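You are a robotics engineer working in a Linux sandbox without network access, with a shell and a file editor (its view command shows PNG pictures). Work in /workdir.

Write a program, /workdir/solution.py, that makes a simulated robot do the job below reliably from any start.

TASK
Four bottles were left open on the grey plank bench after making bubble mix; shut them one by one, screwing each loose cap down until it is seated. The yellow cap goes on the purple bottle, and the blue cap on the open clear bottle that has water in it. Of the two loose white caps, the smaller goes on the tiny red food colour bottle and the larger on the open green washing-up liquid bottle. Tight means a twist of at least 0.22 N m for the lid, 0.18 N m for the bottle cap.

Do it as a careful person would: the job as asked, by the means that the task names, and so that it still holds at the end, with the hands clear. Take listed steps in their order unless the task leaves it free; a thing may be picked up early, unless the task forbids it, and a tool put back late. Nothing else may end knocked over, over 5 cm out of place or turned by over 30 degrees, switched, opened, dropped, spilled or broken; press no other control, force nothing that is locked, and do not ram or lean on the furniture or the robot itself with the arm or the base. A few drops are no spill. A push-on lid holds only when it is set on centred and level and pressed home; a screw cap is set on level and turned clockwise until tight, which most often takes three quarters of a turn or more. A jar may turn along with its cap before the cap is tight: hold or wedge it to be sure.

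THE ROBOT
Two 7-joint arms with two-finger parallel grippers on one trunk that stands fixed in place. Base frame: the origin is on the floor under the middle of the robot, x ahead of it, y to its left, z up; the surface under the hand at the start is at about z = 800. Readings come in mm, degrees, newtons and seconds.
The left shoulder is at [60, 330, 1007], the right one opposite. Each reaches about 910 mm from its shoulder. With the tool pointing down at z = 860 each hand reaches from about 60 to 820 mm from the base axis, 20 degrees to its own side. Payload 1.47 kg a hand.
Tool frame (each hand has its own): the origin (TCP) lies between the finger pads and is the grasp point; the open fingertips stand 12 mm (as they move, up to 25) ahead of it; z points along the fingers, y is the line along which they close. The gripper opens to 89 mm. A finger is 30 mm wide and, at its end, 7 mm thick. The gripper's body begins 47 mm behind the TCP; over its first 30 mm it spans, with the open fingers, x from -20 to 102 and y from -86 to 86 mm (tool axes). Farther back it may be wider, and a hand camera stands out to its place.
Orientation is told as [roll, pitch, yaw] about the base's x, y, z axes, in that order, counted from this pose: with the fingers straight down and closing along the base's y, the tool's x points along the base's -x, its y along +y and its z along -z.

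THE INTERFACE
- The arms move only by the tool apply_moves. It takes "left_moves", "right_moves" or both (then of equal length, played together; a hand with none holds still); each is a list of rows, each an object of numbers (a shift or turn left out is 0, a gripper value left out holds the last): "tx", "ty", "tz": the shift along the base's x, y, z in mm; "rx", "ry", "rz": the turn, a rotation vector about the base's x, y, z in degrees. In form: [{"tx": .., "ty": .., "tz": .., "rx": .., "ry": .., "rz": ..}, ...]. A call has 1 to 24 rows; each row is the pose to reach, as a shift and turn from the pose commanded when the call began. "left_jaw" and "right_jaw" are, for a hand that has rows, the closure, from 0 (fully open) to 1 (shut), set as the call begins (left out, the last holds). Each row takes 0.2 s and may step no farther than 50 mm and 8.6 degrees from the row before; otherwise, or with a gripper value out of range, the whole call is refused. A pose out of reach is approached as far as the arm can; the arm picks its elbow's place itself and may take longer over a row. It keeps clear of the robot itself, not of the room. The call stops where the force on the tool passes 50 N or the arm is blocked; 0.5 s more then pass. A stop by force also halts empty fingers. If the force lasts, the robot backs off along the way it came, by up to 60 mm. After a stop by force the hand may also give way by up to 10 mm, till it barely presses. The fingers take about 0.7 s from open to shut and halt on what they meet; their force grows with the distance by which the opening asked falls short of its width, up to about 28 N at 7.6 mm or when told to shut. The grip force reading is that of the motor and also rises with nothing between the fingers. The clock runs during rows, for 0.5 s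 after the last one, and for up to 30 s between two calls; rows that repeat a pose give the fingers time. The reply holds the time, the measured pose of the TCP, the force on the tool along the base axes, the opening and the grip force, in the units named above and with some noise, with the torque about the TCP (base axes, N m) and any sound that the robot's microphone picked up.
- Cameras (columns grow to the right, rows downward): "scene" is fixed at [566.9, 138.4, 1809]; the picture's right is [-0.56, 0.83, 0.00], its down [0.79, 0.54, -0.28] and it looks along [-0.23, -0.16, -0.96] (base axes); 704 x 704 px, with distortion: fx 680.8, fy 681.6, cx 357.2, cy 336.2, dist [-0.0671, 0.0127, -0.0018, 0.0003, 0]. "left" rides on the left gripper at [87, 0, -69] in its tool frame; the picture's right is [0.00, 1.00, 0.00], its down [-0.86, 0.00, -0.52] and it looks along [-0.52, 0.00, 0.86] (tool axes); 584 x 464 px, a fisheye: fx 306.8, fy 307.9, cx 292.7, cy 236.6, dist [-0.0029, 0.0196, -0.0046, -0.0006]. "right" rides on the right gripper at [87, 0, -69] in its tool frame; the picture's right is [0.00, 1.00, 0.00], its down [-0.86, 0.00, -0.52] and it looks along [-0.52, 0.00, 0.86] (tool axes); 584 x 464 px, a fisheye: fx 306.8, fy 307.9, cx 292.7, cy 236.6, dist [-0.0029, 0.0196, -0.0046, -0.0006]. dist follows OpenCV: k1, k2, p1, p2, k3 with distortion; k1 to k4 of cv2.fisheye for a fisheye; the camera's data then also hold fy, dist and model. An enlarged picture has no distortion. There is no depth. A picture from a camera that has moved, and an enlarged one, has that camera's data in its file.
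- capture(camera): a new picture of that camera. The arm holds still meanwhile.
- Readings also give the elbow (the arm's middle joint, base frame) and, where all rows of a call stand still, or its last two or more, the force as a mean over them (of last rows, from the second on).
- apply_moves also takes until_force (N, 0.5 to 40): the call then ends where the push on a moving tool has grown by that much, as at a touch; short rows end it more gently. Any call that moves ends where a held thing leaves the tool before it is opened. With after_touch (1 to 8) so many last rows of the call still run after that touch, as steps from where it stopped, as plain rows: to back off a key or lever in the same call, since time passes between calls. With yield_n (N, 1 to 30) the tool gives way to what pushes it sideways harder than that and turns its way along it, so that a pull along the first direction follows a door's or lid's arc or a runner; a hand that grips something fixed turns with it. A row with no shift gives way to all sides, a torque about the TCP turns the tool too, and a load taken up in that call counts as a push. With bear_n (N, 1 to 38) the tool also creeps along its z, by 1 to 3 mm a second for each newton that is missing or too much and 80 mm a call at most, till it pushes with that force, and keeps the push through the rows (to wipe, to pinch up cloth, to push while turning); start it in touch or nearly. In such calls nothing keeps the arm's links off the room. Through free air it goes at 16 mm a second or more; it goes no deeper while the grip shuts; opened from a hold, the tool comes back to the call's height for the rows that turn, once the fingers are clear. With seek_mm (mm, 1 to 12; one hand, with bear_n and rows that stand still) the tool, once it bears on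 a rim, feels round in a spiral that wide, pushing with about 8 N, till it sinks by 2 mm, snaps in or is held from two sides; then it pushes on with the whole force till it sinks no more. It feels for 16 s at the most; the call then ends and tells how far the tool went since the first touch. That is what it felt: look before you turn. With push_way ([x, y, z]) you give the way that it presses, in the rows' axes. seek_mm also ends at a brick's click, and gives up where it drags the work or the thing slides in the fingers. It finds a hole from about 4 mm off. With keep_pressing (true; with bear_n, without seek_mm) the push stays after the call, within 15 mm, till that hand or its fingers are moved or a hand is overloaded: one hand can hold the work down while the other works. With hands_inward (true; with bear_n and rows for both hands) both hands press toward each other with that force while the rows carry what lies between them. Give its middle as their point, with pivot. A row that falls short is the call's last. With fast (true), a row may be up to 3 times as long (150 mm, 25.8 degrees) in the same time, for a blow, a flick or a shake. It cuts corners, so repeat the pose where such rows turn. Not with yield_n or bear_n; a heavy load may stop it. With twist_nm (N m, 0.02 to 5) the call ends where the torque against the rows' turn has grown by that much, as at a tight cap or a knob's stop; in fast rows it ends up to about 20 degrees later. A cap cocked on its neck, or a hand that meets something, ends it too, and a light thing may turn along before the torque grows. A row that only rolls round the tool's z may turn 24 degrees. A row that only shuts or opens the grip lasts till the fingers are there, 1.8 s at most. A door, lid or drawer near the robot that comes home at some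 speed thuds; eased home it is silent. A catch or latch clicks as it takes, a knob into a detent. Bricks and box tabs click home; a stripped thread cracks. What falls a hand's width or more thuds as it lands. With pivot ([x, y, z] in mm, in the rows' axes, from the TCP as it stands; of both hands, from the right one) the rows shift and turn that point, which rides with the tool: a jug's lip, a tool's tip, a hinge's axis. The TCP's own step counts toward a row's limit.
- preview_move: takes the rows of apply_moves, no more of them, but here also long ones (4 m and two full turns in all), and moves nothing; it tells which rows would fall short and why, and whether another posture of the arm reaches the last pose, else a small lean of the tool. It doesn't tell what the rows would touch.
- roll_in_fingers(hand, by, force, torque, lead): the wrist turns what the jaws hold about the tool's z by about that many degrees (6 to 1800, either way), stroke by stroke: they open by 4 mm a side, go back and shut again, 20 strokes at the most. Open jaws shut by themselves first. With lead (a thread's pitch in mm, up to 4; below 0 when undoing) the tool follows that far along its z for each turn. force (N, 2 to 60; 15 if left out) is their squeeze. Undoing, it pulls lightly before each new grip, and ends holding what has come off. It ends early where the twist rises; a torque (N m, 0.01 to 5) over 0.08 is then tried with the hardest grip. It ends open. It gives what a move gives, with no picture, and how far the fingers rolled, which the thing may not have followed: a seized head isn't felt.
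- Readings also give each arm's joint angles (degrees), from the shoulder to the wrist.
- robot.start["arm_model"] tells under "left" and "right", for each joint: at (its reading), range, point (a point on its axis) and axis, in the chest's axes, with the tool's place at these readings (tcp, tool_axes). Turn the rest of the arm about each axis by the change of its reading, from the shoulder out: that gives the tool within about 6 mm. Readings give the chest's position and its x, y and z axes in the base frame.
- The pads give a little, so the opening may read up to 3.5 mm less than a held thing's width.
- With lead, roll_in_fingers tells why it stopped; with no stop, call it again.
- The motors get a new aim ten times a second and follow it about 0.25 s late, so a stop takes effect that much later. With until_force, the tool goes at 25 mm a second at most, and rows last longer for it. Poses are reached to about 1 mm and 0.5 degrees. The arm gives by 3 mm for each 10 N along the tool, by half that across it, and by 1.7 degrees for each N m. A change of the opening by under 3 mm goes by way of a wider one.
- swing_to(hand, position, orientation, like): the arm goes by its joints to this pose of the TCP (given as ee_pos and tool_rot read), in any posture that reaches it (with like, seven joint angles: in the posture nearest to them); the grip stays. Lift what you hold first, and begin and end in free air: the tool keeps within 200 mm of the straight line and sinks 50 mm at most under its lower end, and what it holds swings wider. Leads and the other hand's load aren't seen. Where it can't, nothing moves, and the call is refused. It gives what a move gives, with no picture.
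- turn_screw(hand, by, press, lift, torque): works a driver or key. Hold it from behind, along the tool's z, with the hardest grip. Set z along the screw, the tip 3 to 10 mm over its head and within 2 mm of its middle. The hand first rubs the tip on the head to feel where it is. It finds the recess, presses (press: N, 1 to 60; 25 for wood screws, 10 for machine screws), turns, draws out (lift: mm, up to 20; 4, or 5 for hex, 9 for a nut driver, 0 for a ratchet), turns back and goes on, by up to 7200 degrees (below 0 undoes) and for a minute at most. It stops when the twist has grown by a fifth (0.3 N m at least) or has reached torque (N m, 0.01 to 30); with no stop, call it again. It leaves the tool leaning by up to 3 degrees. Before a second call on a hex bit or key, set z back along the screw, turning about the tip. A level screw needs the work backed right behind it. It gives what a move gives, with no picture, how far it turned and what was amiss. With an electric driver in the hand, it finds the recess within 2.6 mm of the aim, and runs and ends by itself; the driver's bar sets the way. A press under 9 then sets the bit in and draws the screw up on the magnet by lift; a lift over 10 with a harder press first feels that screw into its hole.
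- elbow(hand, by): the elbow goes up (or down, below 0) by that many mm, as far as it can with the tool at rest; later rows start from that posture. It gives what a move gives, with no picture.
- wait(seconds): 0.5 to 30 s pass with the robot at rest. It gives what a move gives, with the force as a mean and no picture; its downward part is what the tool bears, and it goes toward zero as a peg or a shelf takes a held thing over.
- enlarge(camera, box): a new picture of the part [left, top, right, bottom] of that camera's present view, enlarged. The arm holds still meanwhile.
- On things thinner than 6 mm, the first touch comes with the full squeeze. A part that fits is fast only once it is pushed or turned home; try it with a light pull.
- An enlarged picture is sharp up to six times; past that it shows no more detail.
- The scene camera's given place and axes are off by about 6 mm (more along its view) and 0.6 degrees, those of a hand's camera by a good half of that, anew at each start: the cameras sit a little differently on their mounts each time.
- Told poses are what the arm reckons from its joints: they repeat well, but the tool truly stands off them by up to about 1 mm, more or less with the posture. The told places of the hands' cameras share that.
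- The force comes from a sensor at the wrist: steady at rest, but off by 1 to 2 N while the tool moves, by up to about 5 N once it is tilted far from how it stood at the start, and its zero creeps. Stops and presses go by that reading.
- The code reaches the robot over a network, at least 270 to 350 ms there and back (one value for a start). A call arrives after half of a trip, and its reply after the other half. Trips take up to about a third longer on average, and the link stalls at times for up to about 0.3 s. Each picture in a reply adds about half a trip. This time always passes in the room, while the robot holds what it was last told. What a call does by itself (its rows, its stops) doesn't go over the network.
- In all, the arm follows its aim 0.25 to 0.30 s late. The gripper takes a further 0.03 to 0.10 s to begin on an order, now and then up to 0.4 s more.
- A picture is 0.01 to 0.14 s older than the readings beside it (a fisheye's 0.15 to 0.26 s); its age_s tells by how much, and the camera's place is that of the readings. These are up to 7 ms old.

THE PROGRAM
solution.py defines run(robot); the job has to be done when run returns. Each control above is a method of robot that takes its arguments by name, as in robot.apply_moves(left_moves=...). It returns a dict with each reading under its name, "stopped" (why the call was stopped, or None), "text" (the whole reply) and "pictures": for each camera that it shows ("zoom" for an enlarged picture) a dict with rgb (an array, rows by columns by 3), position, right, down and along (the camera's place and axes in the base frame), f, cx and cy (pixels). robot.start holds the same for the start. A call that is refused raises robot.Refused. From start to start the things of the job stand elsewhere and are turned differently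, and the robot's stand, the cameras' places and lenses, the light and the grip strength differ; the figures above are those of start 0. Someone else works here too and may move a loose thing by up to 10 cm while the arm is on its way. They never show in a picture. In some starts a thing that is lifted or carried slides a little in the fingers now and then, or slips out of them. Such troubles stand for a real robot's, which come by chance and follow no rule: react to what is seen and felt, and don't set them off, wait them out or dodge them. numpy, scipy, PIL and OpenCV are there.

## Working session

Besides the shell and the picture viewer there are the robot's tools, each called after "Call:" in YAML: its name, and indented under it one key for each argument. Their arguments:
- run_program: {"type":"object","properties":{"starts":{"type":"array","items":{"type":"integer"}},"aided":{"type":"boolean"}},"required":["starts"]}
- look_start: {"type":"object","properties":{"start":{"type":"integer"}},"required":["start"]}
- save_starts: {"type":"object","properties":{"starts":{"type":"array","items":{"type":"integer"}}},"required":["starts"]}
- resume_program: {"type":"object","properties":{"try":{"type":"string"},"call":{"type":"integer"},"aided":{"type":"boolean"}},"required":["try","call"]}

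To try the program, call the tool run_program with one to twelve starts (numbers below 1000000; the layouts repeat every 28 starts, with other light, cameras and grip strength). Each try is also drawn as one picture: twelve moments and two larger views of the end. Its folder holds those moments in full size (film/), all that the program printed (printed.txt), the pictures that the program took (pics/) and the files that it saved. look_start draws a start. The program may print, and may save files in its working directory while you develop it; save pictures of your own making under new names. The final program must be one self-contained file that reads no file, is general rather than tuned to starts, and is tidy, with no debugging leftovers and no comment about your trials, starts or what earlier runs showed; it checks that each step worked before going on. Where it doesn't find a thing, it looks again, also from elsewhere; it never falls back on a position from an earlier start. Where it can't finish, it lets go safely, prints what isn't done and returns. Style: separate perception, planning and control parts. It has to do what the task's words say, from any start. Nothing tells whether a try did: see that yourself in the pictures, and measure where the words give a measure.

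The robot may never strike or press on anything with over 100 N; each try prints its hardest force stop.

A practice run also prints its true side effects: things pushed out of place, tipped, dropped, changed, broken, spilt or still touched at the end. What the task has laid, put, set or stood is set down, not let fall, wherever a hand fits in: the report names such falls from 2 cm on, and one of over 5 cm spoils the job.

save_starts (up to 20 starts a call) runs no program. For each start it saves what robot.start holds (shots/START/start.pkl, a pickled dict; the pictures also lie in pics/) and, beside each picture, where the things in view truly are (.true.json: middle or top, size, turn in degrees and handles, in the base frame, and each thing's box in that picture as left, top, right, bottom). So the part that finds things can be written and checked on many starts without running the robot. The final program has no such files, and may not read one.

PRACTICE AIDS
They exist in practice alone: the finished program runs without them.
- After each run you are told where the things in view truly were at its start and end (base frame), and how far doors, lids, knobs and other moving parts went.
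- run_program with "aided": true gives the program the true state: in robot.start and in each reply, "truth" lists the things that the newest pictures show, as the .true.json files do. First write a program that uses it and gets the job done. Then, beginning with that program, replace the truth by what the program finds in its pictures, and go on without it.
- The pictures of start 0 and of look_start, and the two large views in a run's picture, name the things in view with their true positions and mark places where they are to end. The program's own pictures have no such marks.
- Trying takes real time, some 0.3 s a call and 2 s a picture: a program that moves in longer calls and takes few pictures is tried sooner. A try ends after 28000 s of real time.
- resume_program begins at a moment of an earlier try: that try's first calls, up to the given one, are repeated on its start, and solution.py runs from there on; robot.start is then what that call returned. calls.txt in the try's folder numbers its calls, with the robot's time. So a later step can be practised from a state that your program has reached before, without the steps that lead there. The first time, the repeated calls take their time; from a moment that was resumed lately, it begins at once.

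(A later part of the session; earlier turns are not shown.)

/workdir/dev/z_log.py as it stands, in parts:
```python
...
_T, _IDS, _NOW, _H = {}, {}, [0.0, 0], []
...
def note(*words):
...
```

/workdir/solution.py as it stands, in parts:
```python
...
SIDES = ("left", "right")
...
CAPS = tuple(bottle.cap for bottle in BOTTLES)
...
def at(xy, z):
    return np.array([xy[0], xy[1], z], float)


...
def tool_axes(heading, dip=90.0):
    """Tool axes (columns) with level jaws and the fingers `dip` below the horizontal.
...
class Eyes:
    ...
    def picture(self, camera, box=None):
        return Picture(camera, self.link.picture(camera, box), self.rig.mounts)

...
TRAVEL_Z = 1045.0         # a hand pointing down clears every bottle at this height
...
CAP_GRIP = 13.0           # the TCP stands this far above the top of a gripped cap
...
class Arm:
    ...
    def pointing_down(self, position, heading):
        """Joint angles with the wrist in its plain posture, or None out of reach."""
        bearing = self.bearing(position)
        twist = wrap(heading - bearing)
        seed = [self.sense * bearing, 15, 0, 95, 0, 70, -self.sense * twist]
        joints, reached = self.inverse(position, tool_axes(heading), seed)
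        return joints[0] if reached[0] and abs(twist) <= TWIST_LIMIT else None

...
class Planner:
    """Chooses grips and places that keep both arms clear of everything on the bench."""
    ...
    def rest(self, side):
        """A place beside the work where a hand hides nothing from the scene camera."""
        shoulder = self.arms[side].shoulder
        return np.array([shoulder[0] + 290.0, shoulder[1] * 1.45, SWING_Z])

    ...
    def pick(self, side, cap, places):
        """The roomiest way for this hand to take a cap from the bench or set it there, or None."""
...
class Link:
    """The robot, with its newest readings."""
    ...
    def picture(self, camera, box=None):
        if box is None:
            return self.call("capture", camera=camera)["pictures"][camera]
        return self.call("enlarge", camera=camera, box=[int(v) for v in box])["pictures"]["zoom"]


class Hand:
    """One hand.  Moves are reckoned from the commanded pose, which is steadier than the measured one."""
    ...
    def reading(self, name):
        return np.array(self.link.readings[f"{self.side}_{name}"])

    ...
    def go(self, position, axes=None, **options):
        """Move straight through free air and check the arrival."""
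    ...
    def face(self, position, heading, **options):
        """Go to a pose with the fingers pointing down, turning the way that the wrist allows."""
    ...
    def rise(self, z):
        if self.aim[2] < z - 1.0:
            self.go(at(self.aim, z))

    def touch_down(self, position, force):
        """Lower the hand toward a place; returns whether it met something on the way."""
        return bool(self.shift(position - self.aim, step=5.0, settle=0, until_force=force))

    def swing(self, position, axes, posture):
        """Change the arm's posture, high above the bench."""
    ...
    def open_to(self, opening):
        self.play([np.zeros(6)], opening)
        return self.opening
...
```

Call:
run_program:
  starts: [1,6,8,9,10,11,12,15,16,18,20,21]
  aided: true

```text
start 1: the program ran to its end; ended at 199 s after 105 calls; force stops 0; side effects: none; picture: runs/019_start1/film.png
truly, at the start (base frame, mm): food colour bottle middle [487.0, 115.0, 836.0], turned 9.0 degrees; washing-up liquid bottle middle [577.0, -11.0, 881.0], turned -81.0 degrees; empty plastic bottle middle [672.0, -27.0, 892.0], turned 94.0 degrees; bubble mix bottle middle [588.0, -241.0, 866.0], turned 66.0 degrees; lid middle [440.0, 60.0, 808.0], turned -90.0 degrees; lid middle [440.0, 200.0, 808.0], turned -90.0 degrees; bottle cap middle [440.0, -230.0, 807.0], turned -90.0 degrees; lid middle [440.0, -90.0, 808.0], turned -90.0 degrees
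truly, at the end (base frame, mm): food colour bottle middle [487.0, 115.0, 836.0], turned 9.0 degrees; washing-up liquid bottle middle [577.0, -11.0, 881.0], turned -81.0 degrees; empty plastic bottle middle [672.0, -27.0, 892.0], turned 94.0 degrees; bubble mix bottle middle [588.0, -241.0, 866.0], turned 66.0 degrees; bottle cap middle [440.0, -230.0, 807.0], turned -97.0 degrees; lid middle [441.0, 200.0, 808.0], turned -94.0 degrees; bottle base middle [655.0, 500.0, 812.0], turned -80.0 degrees; sponge middle [660.0, -550.0, 816.0]
[9 18s] yellow cap lift after 2s [-0.4 -0.9 22. ] tilt 0 w 35.5 [439.9 -90.1 871. ]
[50 97s] blue cap down after 35s [ 0.  0.1 15.7] tilt 0 w 30.0 [ 440. -229.9 840.7]

start 6: the program crashed; ended at 35 s after 18 calls; force stops 1, the hardest at 50 N; side effects: none; picture: runs/019_start6/film.png
truly, at the start (base frame, mm): food colour bottle middle [740.0, 220.0, 836.0], turned 71.0 degrees; washing-up liquid bottle middle [727.0, -9.0, 881.0], turned -30.0 degrees; empty plastic bottle middle [634.0, -68.0, 892.0], turned 93.0 degrees; bubble mix bottle middle [672.0, -266.0, 866.0], turned -75.0 degrees; bottle cap middle [440.0, -230.0, 807.0], turned -90.0 degrees; lid middle [440.0, -90.0, 808.0], turned -90.0 degrees
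truly, at the end (base frame, mm): food colour bottle middle [740.0, 220.0, 836.0], turned 71.0 degrees; washing-up liquid bottle middle [727.0, -9.0, 881.0], turned -30.0 degrees; empty plastic bottle middle [634.0, -68.0, 892.0], turned 93.0 degrees; bubble mix bottle middle [672.0, -266.0, 866.0], turned -75.0 degrees; bottle cap middle [417.0, -156.0, 807.0], turned -101.0 degrees; lid middle [588.0, -46.0, 818.0], turned 57.0 degrees; lid middle [440.0, 60.0, 808.0], turned -90.0 degrees; shallow bowl middle [810.0, -220.0, 822.0], turned -90.0 degrees; teaspoon middle [770.0, -360.0, 807.0], turned -10.0 degrees; sponge middle [660.0, -550.0, 816.0]; lid middle [440.0, 200.0, 808.0], turned -90.0 degrees; bottle base middle [655.0, 500.0, 812.0], turned -80.0 degrees
[12 25s] JUMP yellow cap [440.0, -89.0, 1024.0] [460.0, -248.0, 815.0] 28 hands [[350.1, 477.9, 1109.9], [560.3, -90.0, 1044.6]]
[12 25s] HEARD thud
[12 25s] STOPPED apply_moves stopped in row 4 (right hand): the held thing left the tool; the commanded pose is now the measured one
[12 25s] yellow cap setback after 8s [-168.9  79.3 230. ] tilt 28 w 0.0 [ 560.3 -90. 1044.6]
[14 28s] yellow cap ends <yel [ 460. -248.  815.] y-41.0 t28> hand [ 560.3 -90. 1044.5]
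[18 35s] JUMP blue cap [440.0, -230.0, 807.0] [417.0, -156.0, 807.0] 0 hands [[350.0, 478.0, 1109.9], [440.7, -230.9, 842.9]]
[18 35s] JUMP yellow cap [460.0, -248.0, 815.0] [574.0, -63.0, 818.0] 90 hands [[350.0, 478.0, 1109.9], [440.7, -230.9, 842.9]]
[18 35s] STOPPED apply_moves stopped in row 6 (right hand): the force on the tool passed its limit at 50 N (the readings are from after the stop); the commanded pose is now the measured one
Traceback (most recent call last):
  File "solution.py", line 996, in run
    h.go(at(xy,cap.top+CAP_GRIP)); h.open_to(0.); link.picture(h.side)
    ~~~~^^^^^^^^^^^^^^^^^^^^^^^^^
  File "solution.py", line 945, in go
    raise Setback(f"the {self.side} hand was stopped: {stopped}")
<run_path>.Setback: the right hand was stopped: stopped in row 6 (right hand): the force on the tool passed its limit at 50 N (the readings are from after the stop); the commanded pose is now the measured one

start 8: the program ran to its end; ended at 149 s after 77 calls; force stops 0; side effects: none; picture: runs/019_start8/film.png
truly, at the start (base frame, mm): food colour bottle middle [660.0, 146.0, 836.0], turned 63.0 degrees; washing-up liquid bottle middle [638.0, 53.0, 881.0], turned 78.0 degrees; empty plastic bottle middle [640.0, -96.0, 892.0], turned -124.0 degrees; bubble mix bottle middle [635.0, -243.0, 866.0], turned -112.0 degrees; lid middle [440.0, 200.0, 808.0], turned -90.0 degrees; lid middle [440.0, 60.0, 808.0], turned -90.0 degrees; bottle cap middle [440.0, -230.0, 807.0], turned -90.0 degrees; lid middle [440.0, -90.0, 808.0], turned -90.0 degrees
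truly, at the end (base frame, mm): food colour bottle middle [660.0, 146.0, 836.0], turned 63.0 degrees; washing-up liquid bottle middle [638.0, 53.0, 881.0], turned 78.0 degrees; empty plastic bottle middle [640.0, -96.0, 892.0], turned -124.0 degrees; bubble mix bottle middle [635.0, -243.0, 866.0], turned -112.0 degrees; bottle cap middle [440.0, -230.0, 807.0], turned -89.0 degrees; lid middle [440.0, 200.0, 808.0], turned -90.0 degrees; sponge middle [660.0, -550.0, 816.0]

start 9: the program ran to its end; ended at 147 s after 77 calls; force stops 0; side effects: none; picture: runs/019_start9/film.png
truly, at the start (base frame, mm): food colour bottle middle [572.0, 295.0, 836.0], turned -33.0 degrees; washing-up liquid bottle middle [444.0, 104.0, 881.0], turned 88.0 degrees; empty plastic bottle middle [615.0, -46.0, 892.0], turned 6.0 degrees; bubble mix bottle middle [576.0, -246.0, 866.0], turned 18.0 degrees; lid middle [390.0, 200.0, 808.0], turned -90.0 degrees; lid middle [390.0, 60.0, 808.0], turned -90.0 degrees; lid middle [390.0, -90.0, 808.0], turned -90.0 degrees; bottle cap middle [390.0, -230.0, 807.0], turned -90.0 degrees
truly, at the end (base frame, mm): food colour bottle middle [572.0, 295.0, 836.0], turned -33.0 degrees; washing-up liquid bottle middle [444.0, 104.0, 881.0], turned 88.0 degrees; empty plastic bottle middle [615.0, -46.0, 892.0], turned 6.0 degrees; bubble mix bottle middle [576.0, -246.0, 866.0], turned 18.0 degrees; bottle cap middle [390.0, -229.0, 807.0], turned -90.0 degrees; bottle base middle [605.0, 500.0, 812.0], turned -80.0 degrees; sponge middle [610.0, -550.0, 816.0]; lid middle [390.0, 201.0, 808.0], turned -90.0 degrees

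start 10: the program ran to its end; ended at 194 s after 101 calls; force stops 0; side effects: none; picture: runs/019_start10/film.png
truly, at the start (base frame, mm): food colour bottle middle [614.0, 266.0, 836.0], turned 77.0 degrees; washing-up liquid bottle middle [612.0, 119.0, 881.0], turned 51.0 degrees; empty plastic bottle middle [658.0, -70.0, 892.0], turned -38.0 degrees; bubble mix bottle middle [599.0, -224.0, 866.0], turned -116.0 degrees; lid middle [390.0, -90.0, 808.0], turned -90.0 degrees; bottle cap middle [390.0, -230.0, 807.0], turned -90.0 degrees; lid middle [390.0, 60.0, 808.0], turned -90.0 degrees; lid middle [390.0, 200.0, 808.0], turned -90.0 degrees
truly, at the end (base frame, mm): food colour bottle middle [614.0, 266.0, 836.0], turned 77.0 degrees; washing-up liquid bottle middle [612.0, 119.0, 881.0], turned 51.0 degrees; empty plastic bottle middle [658.0, -70.0, 892.0], turned -38.0 degrees; bubble mix bottle middle [599.0, -224.0, 866.0], turned -116.0 degrees; bottle cap middle [390.0, -230.0, 807.0], turned -90.0 degrees; bottle base middle [605.0, 500.0, 812.0], turned -80.0 degrees; sponge middle [610.0, -550.0, 816.0]; lid middle [390.0, 199.0, 808.0], turned -90.0 degrees

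start 11: the program ran to its end; ended at 199 s after 103 calls; force stops 0; side effects: none; picture: runs/019_start11/film.png
truly, at the start (base frame, mm): food colour bottle middle [662.0, 120.0, 836.0], turned -173.0 degrees; washing-up liquid bottle middle [500.0, -15.0, 881.0], turned -137.0 degrees; empty plastic bottle middle [648.0, -49.0, 892.0], turned -84.0 degrees; bubble mix bottle middle [662.0, -268.0, 866.0], turned -79.0 degrees; bottle cap middle [440.0, -230.0, 807.0], turned -90.0 degrees; lid middle [440.0, -90.0, 808.0], turned -90.0 degrees; lid middle [440.0, 200.0, 808.0], turned -90.0 degrees; lid middle [440.0, 60.0, 808.0], turned -90.0 degrees
truly, at the end (base frame, mm): food colour bottle middle [662.0, 120.0, 836.0], turned -173.0 degrees; washing-up liquid bottle middle [500.0, -15.0, 881.0], turned -137.0 degrees; empty plastic bottle middle [648.0, -49.0, 892.0], turned -84.0 degrees; bubble mix bottle middle [662.0, -268.0, 866.0], turned -79.0 degrees; bottle cap middle [441.0, -230.0, 807.0], turned -90.0 degrees; lid middle [441.0, 199.0, 808.0], turned -90.0 degrees; bottle base middle [655.0, 500.0, 812.0], turned -80.0 degrees; sponge middle [660.0, -550.0, 816.0]

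start 12: the program ran to its end; ended at 194 s after 101 calls; force stops 0; side effects: none; picture: runs/019_start12/film.png
truly, at the start (base frame, mm): food colour bottle middle [541.0, 264.0, 836.0], turned -28.0 degrees; washing-up liquid bottle middle [525.0, 186.0, 881.0], turned -99.0 degrees; empty plastic bottle middle [641.0, 12.0, 892.0], turned -155.0 degrees; bubble mix bottle middle [662.0, -160.0, 866.0], turned 24.0 degrees; lid middle [440.0, -40.0, 808.0], turned -90.0 degrees; bottle cap middle [440.0, -180.0, 807.0], turned -90.0 degrees; lid middle [440.0, 250.0, 808.0], turned -90.0 degrees; lid middle [440.0, 110.0, 808.0], turned -90.0 degrees
truly, at the end (base frame, mm): food colour bottle middle [541.0, 264.0, 836.0], turned -28.0 degrees; washing-up liquid bottle middle [525.0, 186.0, 881.0], turned -99.0 degrees; empty plastic bottle middle [641.0, 12.0, 892.0], turned -155.0 degrees; bubble mix bottle middle [662.0, -160.0, 866.0], turned 24.0 degrees; lid middle [441.0, 250.0, 808.0], turned -90.0 degrees; sponge middle [660.0, -500.0, 816.0]; bottle cap middle [439.0, -180.0, 807.0], turned -90.0 degrees; bottle base middle [655.0, 550.0, 812.0], turned -80.0 degrees

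start 15: the program ran to its end; ended at 149 s after 76 calls; force stops 0; side effects: none; picture: runs/019_start15/film.png
truly, at the start (base frame, mm): food colour bottle middle [630.0, 123.0, 836.0], turned 77.0 degrees; washing-up liquid bottle middle [679.0, -75.0, 881.0], turned -165.0 degrees; empty plastic bottle middle [625.0, -176.0, 892.0], turned 177.0 degrees; bubble mix bottle middle [567.0, -339.0, 866.0], turned -8.0 degrees; lid middle [440.0, -140.0, 808.0], turned -90.0 degrees; bottle cap middle [440.0, -280.0, 807.0], turned -90.0 degrees; bottle base middle [655.0, 450.0, 812.0], turned -80.0 degrees; lid middle [440.0, 10.0, 808.0], turned -90.0 degrees
truly, at the end (base frame, mm): food colour bottle middle [630.0, 123.0, 836.0], turned 77.0 degrees; washing-up liquid bottle middle [679.0, -75.0, 881.0], turned -165.0 degrees; empty plastic bottle middle [625.0, -176.0, 892.0], turned 177.0 degrees; bubble mix bottle middle [567.0, -339.0, 866.0], turned -8.0 degrees; lid middle [440.0, 10.0, 808.0], turned -90.0 degrees; lid middle [440.0, 150.0, 808.0], turned -90.0 degrees; lid middle [441.0, -139.0, 808.0], turned -90.0 degrees; bottle cap middle [441.0, -280.0, 807.0], turned -90.0 degrees; sponge middle [660.0, -600.0, 816.0]

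start 16: the program ran to its end; ended at 101 s after 54 calls; force stops 0; side effects: none; picture: runs/019_start16/film.png
truly, at the start (base frame, mm): food colour bottle middle [549.0, 186.0, 836.0], turned 166.0 degrees; washing-up liquid bottle middle [655.0, 99.0, 881.0], turned 8.0 degrees; empty plastic bottle middle [721.0, -96.0, 892.0], turned -108.0 degrees; bubble mix bottle middle [705.0, -266.0, 866.0], turned -35.0 degrees; lid middle [490.0, 150.0, 808.0], turned -90.0 degrees; lid middle [490.0, 10.0, 808.0], turned -90.0 degrees; lid middle [490.0, -140.0, 808.0], turned -90.0 degrees; bottle cap middle [490.0, -280.0, 807.0], turned -90.0 degrees
truly, at the end (base frame, mm): food colour bottle middle [549.0, 186.0, 836.0], turned 166.0 degrees; washing-up liquid bottle middle [655.0, 99.0, 881.0], turned 8.0 degrees; empty plastic bottle middle [721.0, -96.0, 892.0], turned -108.0 degrees; bubble mix bottle middle [705.0, -266.0, 866.0], turned -35.0 degrees; bottle cap middle [491.0, -280.0, 807.0], turned -92.0 degrees
[34 62s] blue cap lift after 3s [ 0.1 -0.6 17.7] tilt 0 w 30.1 [ 490. -279.6 939.7]

start 18: the program ran to its end; ended at 146 s after 81 calls; force stops 0; side effects: none; picture: runs/019_start18/film.png
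truly, at the start (base frame, mm): food colour bottle middle [521.0, 87.0, 836.0], turned -102.0 degrees; washing-up liquid bottle middle [615.0, -50.0, 881.0], turned 111.0 degrees; empty plastic bottle middle [507.0, -116.0, 892.0], turned 80.0 degrees; bubble mix bottle middle [597.0, -224.0, 866.0], turned 175.0 degrees; lid middle [390.0, 60.0, 808.0], turned -90.0 degrees; lid middle [390.0, 200.0, 808.0], turned -90.0 degrees; bottle cap middle [390.0, -230.0, 807.0], turned -90.0 degrees; lid middle [390.0, -90.0, 808.0], turned -90.0 degrees
truly, at the end (base frame, mm): food colour bottle middle [521.0, 87.0, 836.0], turned -102.0 degrees; washing-up liquid bottle middle [615.0, -50.0, 881.0], turned 111.0 degrees; empty plastic bottle middle [507.0, -116.0, 892.0], turned 80.0 degrees; bubble mix bottle middle [597.0, -224.0, 866.0], turned 175.0 degrees; bottle cap middle [390.0, -230.0, 807.0], turned -87.0 degrees; sponge middle [610.0, -550.0, 816.0]; lid middle [390.0, 200.0, 808.0], turned -90.0 degrees
[10 17s] yellow cap lift after 3s [ 0.8 0.1 17. ] tilt 0 w 35.3 [390.3 -90.4 940. ]
[13 19s] yellow cap lift after 6s [ 1.2 0.4 14.8] tilt 0 w 35.3 [ 389.8 -90.4 1044.8]

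start 20: the program ran to its end; ended at 203 s after 101 calls; force stops 0; side effects: none; picture: runs/019_start20/film.png
truly, at the start (base frame, mm): food colour bottle middle [441.0, 113.0, 836.0], turned 128.0 degrees; washing-up liquid bottle middle [630.0, -48.0, 881.0], turned 99.0 degrees; empty plastic bottle middle [509.0, -110.0, 892.0], turned -86.0 degrees; bubble mix bottle middle [574.0, -230.0, 866.0], turned 171.0 degrees; lid middle [390.0, -140.0, 808.0], turned -90.0 degrees; bottle cap middle [390.0, -280.0, 807.0], turned -90.0 degrees; lid middle [390.0, 150.0, 808.0], turned -90.0 degrees; lid middle [390.0, 10.0, 808.0], turned -90.0 degrees
truly, at the end (base frame, mm): food colour bottle middle [441.0, 113.0, 836.0], turned 128.0 degrees; washing-up liquid bottle middle [630.0, -48.0, 881.0], turned 99.0 degrees; empty plastic bottle middle [509.0, -110.0, 892.0], turned -86.0 degrees; bubble mix bottle middle [574.0, -230.0, 866.0], turned 171.0 degrees; bottle cap middle [390.0, -280.0, 807.0], turned -90.0 degrees; bottle base middle [605.0, 450.0, 812.0], turned -80.0 degrees; sponge middle [610.0, -600.0, 816.0]; lid middle [391.0, 150.0, 808.0], turned -90.0 degrees

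start 21: the program ran to its end; ended at 149 s after 77 calls; force stops 0; side effects: none; picture: runs/019_start21/film.png
truly, at the start (base frame, mm): food colour bottle middle [609.0, 188.0, 836.0], turned 53.0 degrees; washing-up liquid bottle middle [797.0, 87.0, 881.0], turned 157.0 degrees; empty plastic bottle middle [684.0, -33.0, 892.0], turned 31.0 degrees; bubble mix bottle middle [638.0, -231.0, 866.0], turned -51.0 degrees; bottle cap middle [490.0, -180.0, 807.0], turned -90.0 degrees; lid middle [490.0, -40.0, 808.0], turned -90.0 degrees; lid middle [490.0, 110.0, 808.0], turned -90.0 degrees; lid middle [490.0, 250.0, 808.0], turned -90.0 degrees
truly, at the end (base frame, mm): food colour bottle middle [609.0, 188.0, 836.0], turned 53.0 degrees; washing-up liquid bottle middle [797.0, 87.0, 881.0], turned 157.0 degrees; empty plastic bottle middle [684.0, -33.0, 892.0], turned 31.0 degrees; bubble mix bottle middle [638.0, -231.0, 866.0], turned -51.0 degrees; lid middle [491.0, 250.0, 808.0], turned -90.0 degrees; bottle cap middle [491.0, -181.0, 807.0], turned -90.0 degrees
```

```bash
cd /workdir && cat > dev/x4.py <<'EOF'
SOFT=True
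def run(robot):
    link=Link(robot); pl=Planner(robot.start); H={s:Hand(link,s,pl.arms[s]) for s in SIDES}
    for h in H.values():
        p=pl.rest(h.side); h.swing(p,tool_axes(0.),h.arm.pointing_down(p,0.))
    link.picture('scene'); P={k:np.array(v['centre'][:2]) for k,v in _T.items()}
    for cap in CAPS[:2]:
        link.picture('scene'); P={k:np.array(v['centre'][:2]) for k,v in _T.items()}
        h=H['right']; pk=pl.pick(h.side,cap,P)
        if not pk: continue
        xy=P[cap]; h.face(at(xy,TRAVEL_Z),pk.heading,opening=pk.opening); link.picture(h.side); xy=np.array(_T[cap]['centre'][:2])
        h.go(at(xy,cap.top+CAP_GRIP)); h.open_to(2*cap.radius-2.5 if SOFT else 0.); link.picture(h.side)
        last=[np.array([0,0,20.])]; t0=_NOW[0]; f=h.reading('finger_force')
        def log(w):
            r=(np.array(_T[cap]['centre'])-h.position)@h.axes
            if np.linalg.norm(r-last[0])>1.8: note(cap.name,w,'after %.0fs'%(_NOW[0]-t0),r,'tilt',_T[cap].get('tilt'),'w',h.opening,f,h.position,round(h.heading))
            last[0]=r
        try:
            for z in (870,940,1045): h.go(at(xy,z)); log('lift')
            for k in range(6):
                h.face(at(xy+[120,0],1045),pk.heading); log('out')
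                h.face(at(xy,1045),pk.heading); log('back')
            h.go(at(xy,cap.top+CAP_GRIP+14)); log('down'); h.touch_down(at(xy,cap.top+5),3.); log('touch')
        except Setback as e:
            log('setback'); p=h.position; h.face(pl.rest(h.side),0.); link.picture('scene'); note(cap.name,'ends',cap,'hand',p); return
        h.open_to(pk.opening); h.rise(TRAVEL_Z); h.face(pl.rest(h.side),0.)
EOF
cat src/[a-d]_*.py dev/x4.py dev/z_log.py > solution.py
```

```text
(no output)
```

Call:
run_program:
  starts: [1,6,16,18,22,23,24,25]
  aided: true

```text
start 1: the program ran to its end; ended at 92 s after 55 calls; force stops 0; side effects: none; picture: runs/020_start1/film.png
truly, at the start (base frame, mm): food colour bottle middle [487.0, 115.0, 836.0], turned 9.0 degrees; washing-up liquid bottle middle [577.0, -11.0, 881.0], turned -81.0 degrees; empty plastic bottle middle [672.0, -27.0, 892.0], turned 94.0 degrees; bubble mix bottle middle [588.0, -241.0, 866.0], turned 66.0 degrees; lid middle [440.0, 60.0, 808.0], turned -90.0 degrees; lid middle [440.0, 200.0, 808.0], turned -90.0 degrees; bottle cap middle [440.0, -230.0, 807.0], turned -90.0 degrees; lid middle [440.0, -90.0, 808.0], turned -90.0 degrees
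truly, at the end (base frame, mm): food colour bottle middle [487.0, 115.0, 836.0], turned 9.0 degrees; washing-up liquid bottle middle [577.0, -11.0, 881.0], turned -81.0 degrees; empty plastic bottle middle [672.0, -27.0, 892.0], turned 94.0 degrees; bubble mix bottle middle [588.0, -241.0, 866.0], turned 66.0 degrees; bottle cap middle [442.0, -228.0, 807.0], turned -98.0 degrees; lid middle [440.0, 200.0, 808.0], turned -90.0 degrees; bottle base middle [655.0, 500.0, 812.0], turned -80.0 degrees; sponge middle [660.0, -550.0, 816.0]
[25 42s] yellow cap down after 28s [ 0.2 -0.8 25. ] tilt 0 w 35.2 6.8 [439.5 -89.6 843. ] 52
[44 72s] blue cap back after 15s [-1. -0.4 18.2] tilt 0 w 30.0 10.9 [ 440.1 -230. 1045.2] 25
[45 73s] blue cap out after 17s [-0.7 -0.2 14.1] tilt 1 w 29.5 10.9 [ 559.8 -229.9 1045.1] 25

start 6: the program ran to its end; ended at 80 s after 46 calls; force stops 0; side effects: spare/cap tipped; picture: runs/020_start6/film.png
truly, at the start (base frame, mm): food colour bottle middle [740.0, 220.0, 836.0], turned 71.0 degrees; washing-up liquid bottle middle [727.0, -9.0, 881.0], turned -30.0 degrees; empty plastic bottle middle [634.0, -68.0, 892.0], turned 93.0 degrees; bubble mix bottle middle [672.0, -266.0, 866.0], turned -75.0 degrees; bottle cap middle [440.0, -230.0, 807.0], turned -90.0 degrees; lid middle [440.0, -90.0, 808.0], turned -90.0 degrees
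truly, at the end (base frame, mm): food colour bottle middle [740.0, 220.0, 836.0], turned 71.0 degrees; washing-up liquid bottle middle [727.0, -9.0, 881.0], turned -30.0 degrees; empty plastic bottle middle [634.0, -68.0, 892.0], turned 93.0 degrees; bubble mix bottle middle [672.0, -266.0, 866.0], turned -75.0 degrees; lid middle [440.0, 200.0, 808.0], turned -90.0 degrees; bottle base middle [655.0, 500.0, 812.0], turned -80.0 degrees; sponge middle [660.0, -550.0, 816.0]
[44 76s] JUMP blue cap [560.0, -230.0, 1024.0] [369.0, -108.0, 807.0] 180 hands [[350.1, 478.4, 1110.2], [440.0, -230.1, 1044.9]]
[44 76s] HEARD thud
[44 76s] STOPPED apply_moves stopped in row 4 (right hand): the held thing left the tool; the commanded pose is now the measured one
[44 76s] blue cap setback after 16s [ -38. -136.3 237.8] tilt 180 w 28.1 8.6 [ 440. -230.1 1044.9] 15
[46 79s] blue cap ends <blu [ 369. -108.  807.] y122.0 t180> hand [ 440. -230.1 1044.9]

start 16: the program ran to its end; ended at 35 s after 22 calls; force stops 0; side effects: none; picture: runs/020_start16/film.png
truly, at the start (base frame, mm): food colour bottle middle [549.0, 186.0, 836.0], turned 166.0 degrees; washing-up liquid bottle middle [655.0, 99.0, 881.0], turned 8.0 degrees; empty plastic bottle middle [721.0, -96.0, 892.0], turned -108.0 degrees; bubble mix bottle middle [705.0, -266.0, 866.0], turned -35.0 degrees; lid middle [490.0, 150.0, 808.0], turned -90.0 degrees; lid middle [490.0, 10.0, 808.0], turned -90.0 degrees; lid middle [490.0, -140.0, 808.0], turned -90.0 degrees; bottle cap middle [490.0, -280.0, 807.0], turned -90.0 degrees
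truly, at the end (base frame, mm): food colour bottle middle [549.0, 186.0, 836.0], turned 166.0 degrees; washing-up liquid bottle middle [655.0, 99.0, 881.0], turned 8.0 degrees; empty plastic bottle middle [721.0, -96.0, 892.0], turned -108.0 degrees; bubble mix bottle middle [705.0, -266.0, 866.0], turned -35.0 degrees; bottle cap middle [490.0, -280.0, 807.0], turned -90.0 degrees
[17 28s] JUMP yellow cap [489.0, -140.0, 1023.0] [594.0, -101.0, 808.0] 180 hands [[350.3, 478.0, 1110.3], [610.6, -140.0, 1044.9]]
[17 28s] HEARD thud
[17 28s] yellow cap out after 14s [ 0.3 -43.6 236.7] tilt 180 w 32.6 6.6 [ 610.6 -140. 1044.9] 24
[18 29s] STOPPED apply_moves stopped in row 1 (right hand): the held thing left the tool; the commanded pose is now the measured one
[18 29s] yellow cap setback after 15s [ 3.1 -45.8 232.2] tilt 180 w 32.6 6.6 [ 610.8 -142.8 1040.4] 24
[19 32s] off [ 0.7 -2.8 -4.1] 0.7
[20 33s] off [ 0.4 -3. -4.1] 0.7
[22 35s] yellow cap ends <yel [ 594. -101.  808.] y104.0 t180> hand [ 610.8 -142.8 1040.4]

start 18: the program ran to its end; ended at 91 s after 55 calls; force stops 0; side effects: none; picture: runs/020_start18/film.png
truly, at the start (base frame, mm): food colour bottle middle [521.0, 87.0, 836.0], turned -102.0 degrees; washing-up liquid bottle middle [615.0, -50.0, 881.0], turned 111.0 degrees; empty plastic bottle middle [507.0, -116.0, 892.0], turned 80.0 degrees; bubble mix bottle middle [597.0, -224.0, 866.0], turned 175.0 degrees; lid middle [390.0, 60.0, 808.0], turned -90.0 degrees; lid middle [390.0, 200.0, 808.0], turned -90.0 degrees; bottle cap middle [390.0, -230.0, 807.0], turned -90.0 degrees; lid middle [390.0, -90.0, 808.0], turned -90.0 degrees
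truly, at the end (base frame, mm): food colour bottle middle [521.0, 87.0, 836.0], turned -102.0 degrees; washing-up liquid bottle middle [615.0, -50.0, 881.0], turned 111.0 degrees; empty plastic bottle middle [507.0, -116.0, 892.0], turned 80.0 degrees; bubble mix bottle middle [597.0, -224.0, 866.0], turned 175.0 degrees; bottle cap middle [390.0, -230.0, 807.0], turned -84.0 degrees; bottle base middle [605.0, 500.0, 812.0], turned -80.0 degrees; sponge middle [610.0, -550.0, 816.0]; lid middle [390.0, 200.0, 808.0], turned -90.0 degrees
[18 29s] yellow cap back after 15s [-0.4 0. 24.7] tilt 0 w 35.3 5.5 [ 390.3 -89.7 1045.7] 36
[26 43s] yellow cap touch after 29s [-0.3 0.4 22.7] tilt 0 w 35.3 5.5 [390. -89.5 831.7] 36

start 22: the program ran to its end; ended at 94 s after 55 calls; force stops 0; side effects: none; picture: runs/020_start22/film.png
truly, at the start (base frame, mm): food colour bottle middle [535.0, 149.0, 836.0], turned 84.0 degrees; washing-up liquid bottle middle [619.0, 102.0, 881.0], turned 83.0 degrees; empty plastic bottle middle [580.0, -85.0, 892.0], turned -180.0 degrees; bubble mix bottle middle [576.0, -171.0, 866.0], turned -144.0 degrees; bottle cap middle [440.0, -180.0, 807.0], turned -90.0 degrees; lid middle [440.0, -40.0, 808.0], turned -90.0 degrees; lid middle [440.0, 250.0, 808.0], turned -90.0 degrees; lid middle [440.0, 110.0, 808.0], turned -90.0 degrees
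truly, at the end (base frame, mm): food colour bottle middle [535.0, 149.0, 836.0], turned 84.0 degrees; washing-up liquid bottle middle [619.0, 102.0, 881.0], turned 83.0 degrees; empty plastic bottle middle [580.0, -85.0, 892.0], turned -180.0 degrees; bubble mix bottle middle [576.0, -171.0, 866.0], turned -144.0 degrees; lid middle [440.0, 250.0, 808.0], turned -90.0 degrees; sponge middle [660.0, -500.0, 816.0]; bottle cap middle [440.0, -180.0, 807.0], turned -91.0 degrees; bottle base middle [655.0, 550.0, 812.0], turned -80.0 degrees

start 23: the program ran to its end; ended at 98 s after 55 calls; force stops 0; side effects: none; picture: runs/020_start23/film.png
truly, at the start (base frame, mm): food colour bottle middle [676.0, 178.0, 836.0], turned 36.0 degrees; washing-up liquid bottle middle [615.0, -21.0, 881.0], turned 88.0 degrees; empty plastic bottle middle [670.0, -97.0, 892.0], turned -117.0 degrees; bubble mix bottle middle [628.0, -247.0, 866.0], turned -173.0 degrees; lid middle [440.0, 60.0, 808.0], turned -90.0 degrees; lid middle [440.0, 200.0, 808.0], turned -90.0 degrees; lid middle [440.0, -90.0, 808.0], turned -90.0 degrees; bottle cap middle [440.0, -230.0, 807.0], turned -90.0 degrees
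truly, at the end (base frame, mm): food colour bottle middle [676.0, 178.0, 836.0], turned 36.0 degrees; washing-up liquid bottle middle [615.0, -21.0, 881.0], turned 88.0 degrees; empty plastic bottle middle [670.0, -97.0, 892.0], turned -117.0 degrees; bubble mix bottle middle [628.0, -247.0, 866.0], turned -173.0 degrees; bottle cap middle [439.0, -229.0, 807.0], turned -88.0 degrees; lid middle [440.0, 200.0, 808.0], turned -90.0 degrees; bottle base middle [655.0, 500.0, 812.0], turned -80.0 degrees; sponge middle [660.0, -550.0, 816.0]
[52 92s] blue cap touch after 30s [ 0.4 -0.9 18.2] tilt 0 w 29.9 8.4 [ 439.8 -230.  826.2] 15

start 24: the program ran to its end; ended at 83 s after 50 calls; force stops 0; side effects: none; picture: runs/020_start24/film.png
truly, at the start (base frame, mm): food colour bottle middle [731.0, 217.0, 836.0], turned 152.0 degrees; washing-up liquid bottle middle [792.0, 25.0, 881.0], turned -165.0 degrees; empty plastic bottle middle [806.0, -79.0, 892.0], turned -168.0 degrees; bubble mix bottle middle [721.0, -299.0, 866.0], turned -107.0 degrees; lid middle [490.0, -140.0, 808.0], turned -90.0 degrees; bottle cap middle [490.0, -280.0, 807.0], turned -90.0 degrees; bottle base middle [705.0, 450.0, 812.0], turned -80.0 degrees
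truly, at the end (base frame, mm): food colour bottle middle [731.0, 217.0, 836.0], turned 152.0 degrees; washing-up liquid bottle middle [792.0, 25.0, 881.0], turned -165.0 degrees; empty plastic bottle middle [806.0, -79.0, 892.0], turned -168.0 degrees; bubble mix bottle middle [721.0, -299.0, 866.0], turned -107.0 degrees; bottle cap middle [601.0, -280.0, 807.0], turned -86.0 degrees
[47 78s] JUMP blue cap [491.0, -280.0, 1026.0] [601.0, -280.0, 807.0] 0 hands [[350.3, 478.4, 1109.8], [609.8, -279.7, 1044.3]]
[47 78s] HEARD thud
[47 78s] blue cap out after 20s [ -8.4 -1.6 237.3] tilt 0 w 26.9 7.7 [ 609.8 -279.7 1044.3] 7
[48 79s] STOPPED apply_moves stopped in row 1 (right hand): the held thing left the tool; the commanded pose is now the measured one
[50 82s] blue cap ends <blu [ 601. -280.  807.] y-86.0 t0> hand [ 609.4 -280.6 1045.8]

start 25: the program ran to its end; ended at 52 s after 30 calls; force stops 0; side effects: none; picture: runs/020_start25/film.png
truly, at the start (base frame, mm): food colour bottle middle [595.0, 272.0, 836.0], turned 96.0 degrees; washing-up liquid bottle middle [584.0, 176.0, 881.0], turned -68.0 degrees; empty plastic bottle middle [467.0, -25.0, 892.0], turned 157.0 degrees; bubble mix bottle middle [601.0, -166.0, 866.0], turned -152.0 degrees; bottle cap middle [390.0, -180.0, 807.0], turned -90.0 degrees; lid middle [390.0, -40.0, 808.0], turned -90.0 degrees; lid middle [390.0, 250.0, 808.0], turned -90.0 degrees; lid middle [390.0, 110.0, 808.0], turned -90.0 degrees
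truly, at the end (base frame, mm): food colour bottle middle [595.0, 272.0, 836.0], turned 96.0 degrees; washing-up liquid bottle middle [584.0, 176.0, 881.0], turned -68.0 degrees; empty plastic bottle middle [467.0, -25.0, 892.0], turned 157.0 degrees; bubble mix bottle middle [601.0, -166.0, 866.0], turned -152.0 degrees; lid middle [390.0, 250.0, 808.0], turned -90.0 degrees; sponge middle [610.0, -500.0, 816.0]; bottle base middle [605.0, 550.0, 812.0], turned -80.0 degrees; bottle cap middle [390.0, -180.0, 807.0], turned -100.0 degrees; bottomless bottle middle [725.0, 450.0, 880.0], turned -60.0 degrees
```

```bash
cd /workdir && ls . src dev runs | head -120 && wc -l src/*.py && cat src/a_common.py
```

```text
.:
dev
pics
runs
shots
solution.py
src
start0

dev:
build.sh
exp_hold.py
explib.py
geo.py
kin.py
load.py
m_left_0.png
m_left_18.png
m_left_27.png
m_left_9.png
m_right_0.png
m_right_18.png
m_right_27.png
m_right_9.png
m_scene_0.png
m_scene_18.png
m_scene_27.png
m_scene_9.png
mock.py
mont.py
mp.py
o.png
o2.png
plan_test.py
summ.py
t1.py
t10.py
t11.py
t12.py
t13.py
t2.py
t3.py
t4.py
t5.py
t6.py
t7.py
t8.py
t9.py
truth.py
x1.py
x2.py
x3.py
x4.py
z_log.py

runs:
003_start0
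004_start2
005_start2
006_start2
007_start2
008_start2
009_start2
010_start2
012_start2
013_start2
014_start2
015_start2
016_start2
017_start2
017_start3
017_start4
017_start5
017_start6
017_start7
018_start0
018_start1
018_start3
018_start6
019_start1
019_start10
019_start11
019_start12
019_start15
019_start16
019_start18
019_start20
019_start21
019_start6
019_start8
019_start9
020_start1
020_start16
020_start18
020_start22
020_start23
020_start24
020_start25
020_start6

src:
a_common.py
b_perception.py
c_planning.py
d_motion.py
e_job.py
  103 src/a_common.py
  273 src/b_perception.py
  456 src/c_planning.py
  153 src/d_motion.py
  418 src/e_job.py
 1403 total
"""Screw four loose caps onto their bottles with two arms.

One hand takes a bottle from the side and holds it (drawing it nearer if the other hand cannot
reach it); the other brings the cap from above and turns it, stroke by stroke, until the wrist
feels that it is tight.  Lengths are in mm, angles in degrees, all in the base frame.
"""
from contextlib import contextmanager
from dataclasses import dataclass
from itertools import islice

import cv2
import numpy as np
from scipy.optimize import least_squares
from scipy.spatial import ConvexHull
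from scipy.spatial.transform import Rotation

# ======================================================================================
# The things of the job
# ======================================================================================

BENCH = 800.0
SEATED_RISE = 3.5         # the top of a tight cap stands this far above the mouth
SIDES = ("left", "right")
UP = np.array([0.0, 0.0, 1.0])


@dataclass(frozen=True)
class Cap:
    name: str
    colour: str
    radius: float
    height: float

    @property
    def top(self):
        return BENCH + self.height


@dataclass(frozen=True)
class Bottle:
    name: str
    colour: str
    radius: float
    height: float
    shoulder: float       # height up to which the body keeps its full width
    rings: tuple          # depth below the mouth and radius of the round edges of its neck
    patch: tuple          # depth, inner and outer radius of the ring that shows its colour
    cap: Cap
    tight: float          # twist at which its cap is tight, N m
    squeeze: float        # opening that is asked of the holding hand: soft bottles take no full grip

    @property
    def top(self):
        return BENCH + self.height


BOTTLES = (
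    Bottle("purple bottle", "purple", 27.0, 133.0, 95.0, ((0, 13.3), (0, 14.5), (16.5, 17.7)), (38, 20, 25),
           Cap("yellow cap", "yellow", 18.0, 16.0), 0.22, 48.5),
    Bottle("clear bottle", "clear", 31.5, 184.0, 135.0,
           ((0, 11.0), (0, 11.9), (12.6, 13.2), (12.6, 14.0), (15.5, 14.1), (17, 15.3)), (14, 12.5, 15),
           Cap("blue cap", "blue", 15.0, 14.0), 0.18, 56.0),
    Bottle("red bottle", "red", 15.0, 73.0, 46.0, ((0, 7.6), (0, 8.8), (15.5, 12.0)), (26, 11.5, 14),
           Cap("small white cap", "white", 12.0, 16.0), 0.22, 0.0),
    Bottle("green bottle", "green", 28.0, 163.0, 122.0, ((0, 11.6), (0, 12.8), (16.5, 15.8)), (38, 19, 25),
           Cap("large white cap", "white", 16.0, 16.0), 0.22, 50.5),
)
CAPS = tuple(bottle.cap for bottle in BOTTLES)


class Setback(Exception):
    """A step did not work out; the bottle can be tried again from a fresh look."""


def at(xy, z):
    return np.array([xy[0], xy[1], z], float)


def direction(heading):
    return np.array([np.cos(np.radians(heading)), np.sin(np.radians(heading)), 0.0])


def heading_of(vector):
    return float(np.degrees(np.arctan2(vector[1], vector[0])))


def wrap(angle):
    return (angle + 180.0) % 360.0 - 180.0


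def tool_axes(heading, dip=90.0):
    """Tool axes (columns) with level jaws and the fingers `dip` below the horizontal.

    The fingers point along `heading`; with the fingers straight down, the camera stands out that way.
    """
    ahead, c, s = direction(heading), np.cos(np.radians(dip)), np.sin(np.radians(dip))
    x, z = s * ahead + c * UP, c * ahead - s * UP
    return np.column_stack([x, np.cross(z, x), z])


def other(side):
    return SIDES[1 - SIDES.index(side)]
```

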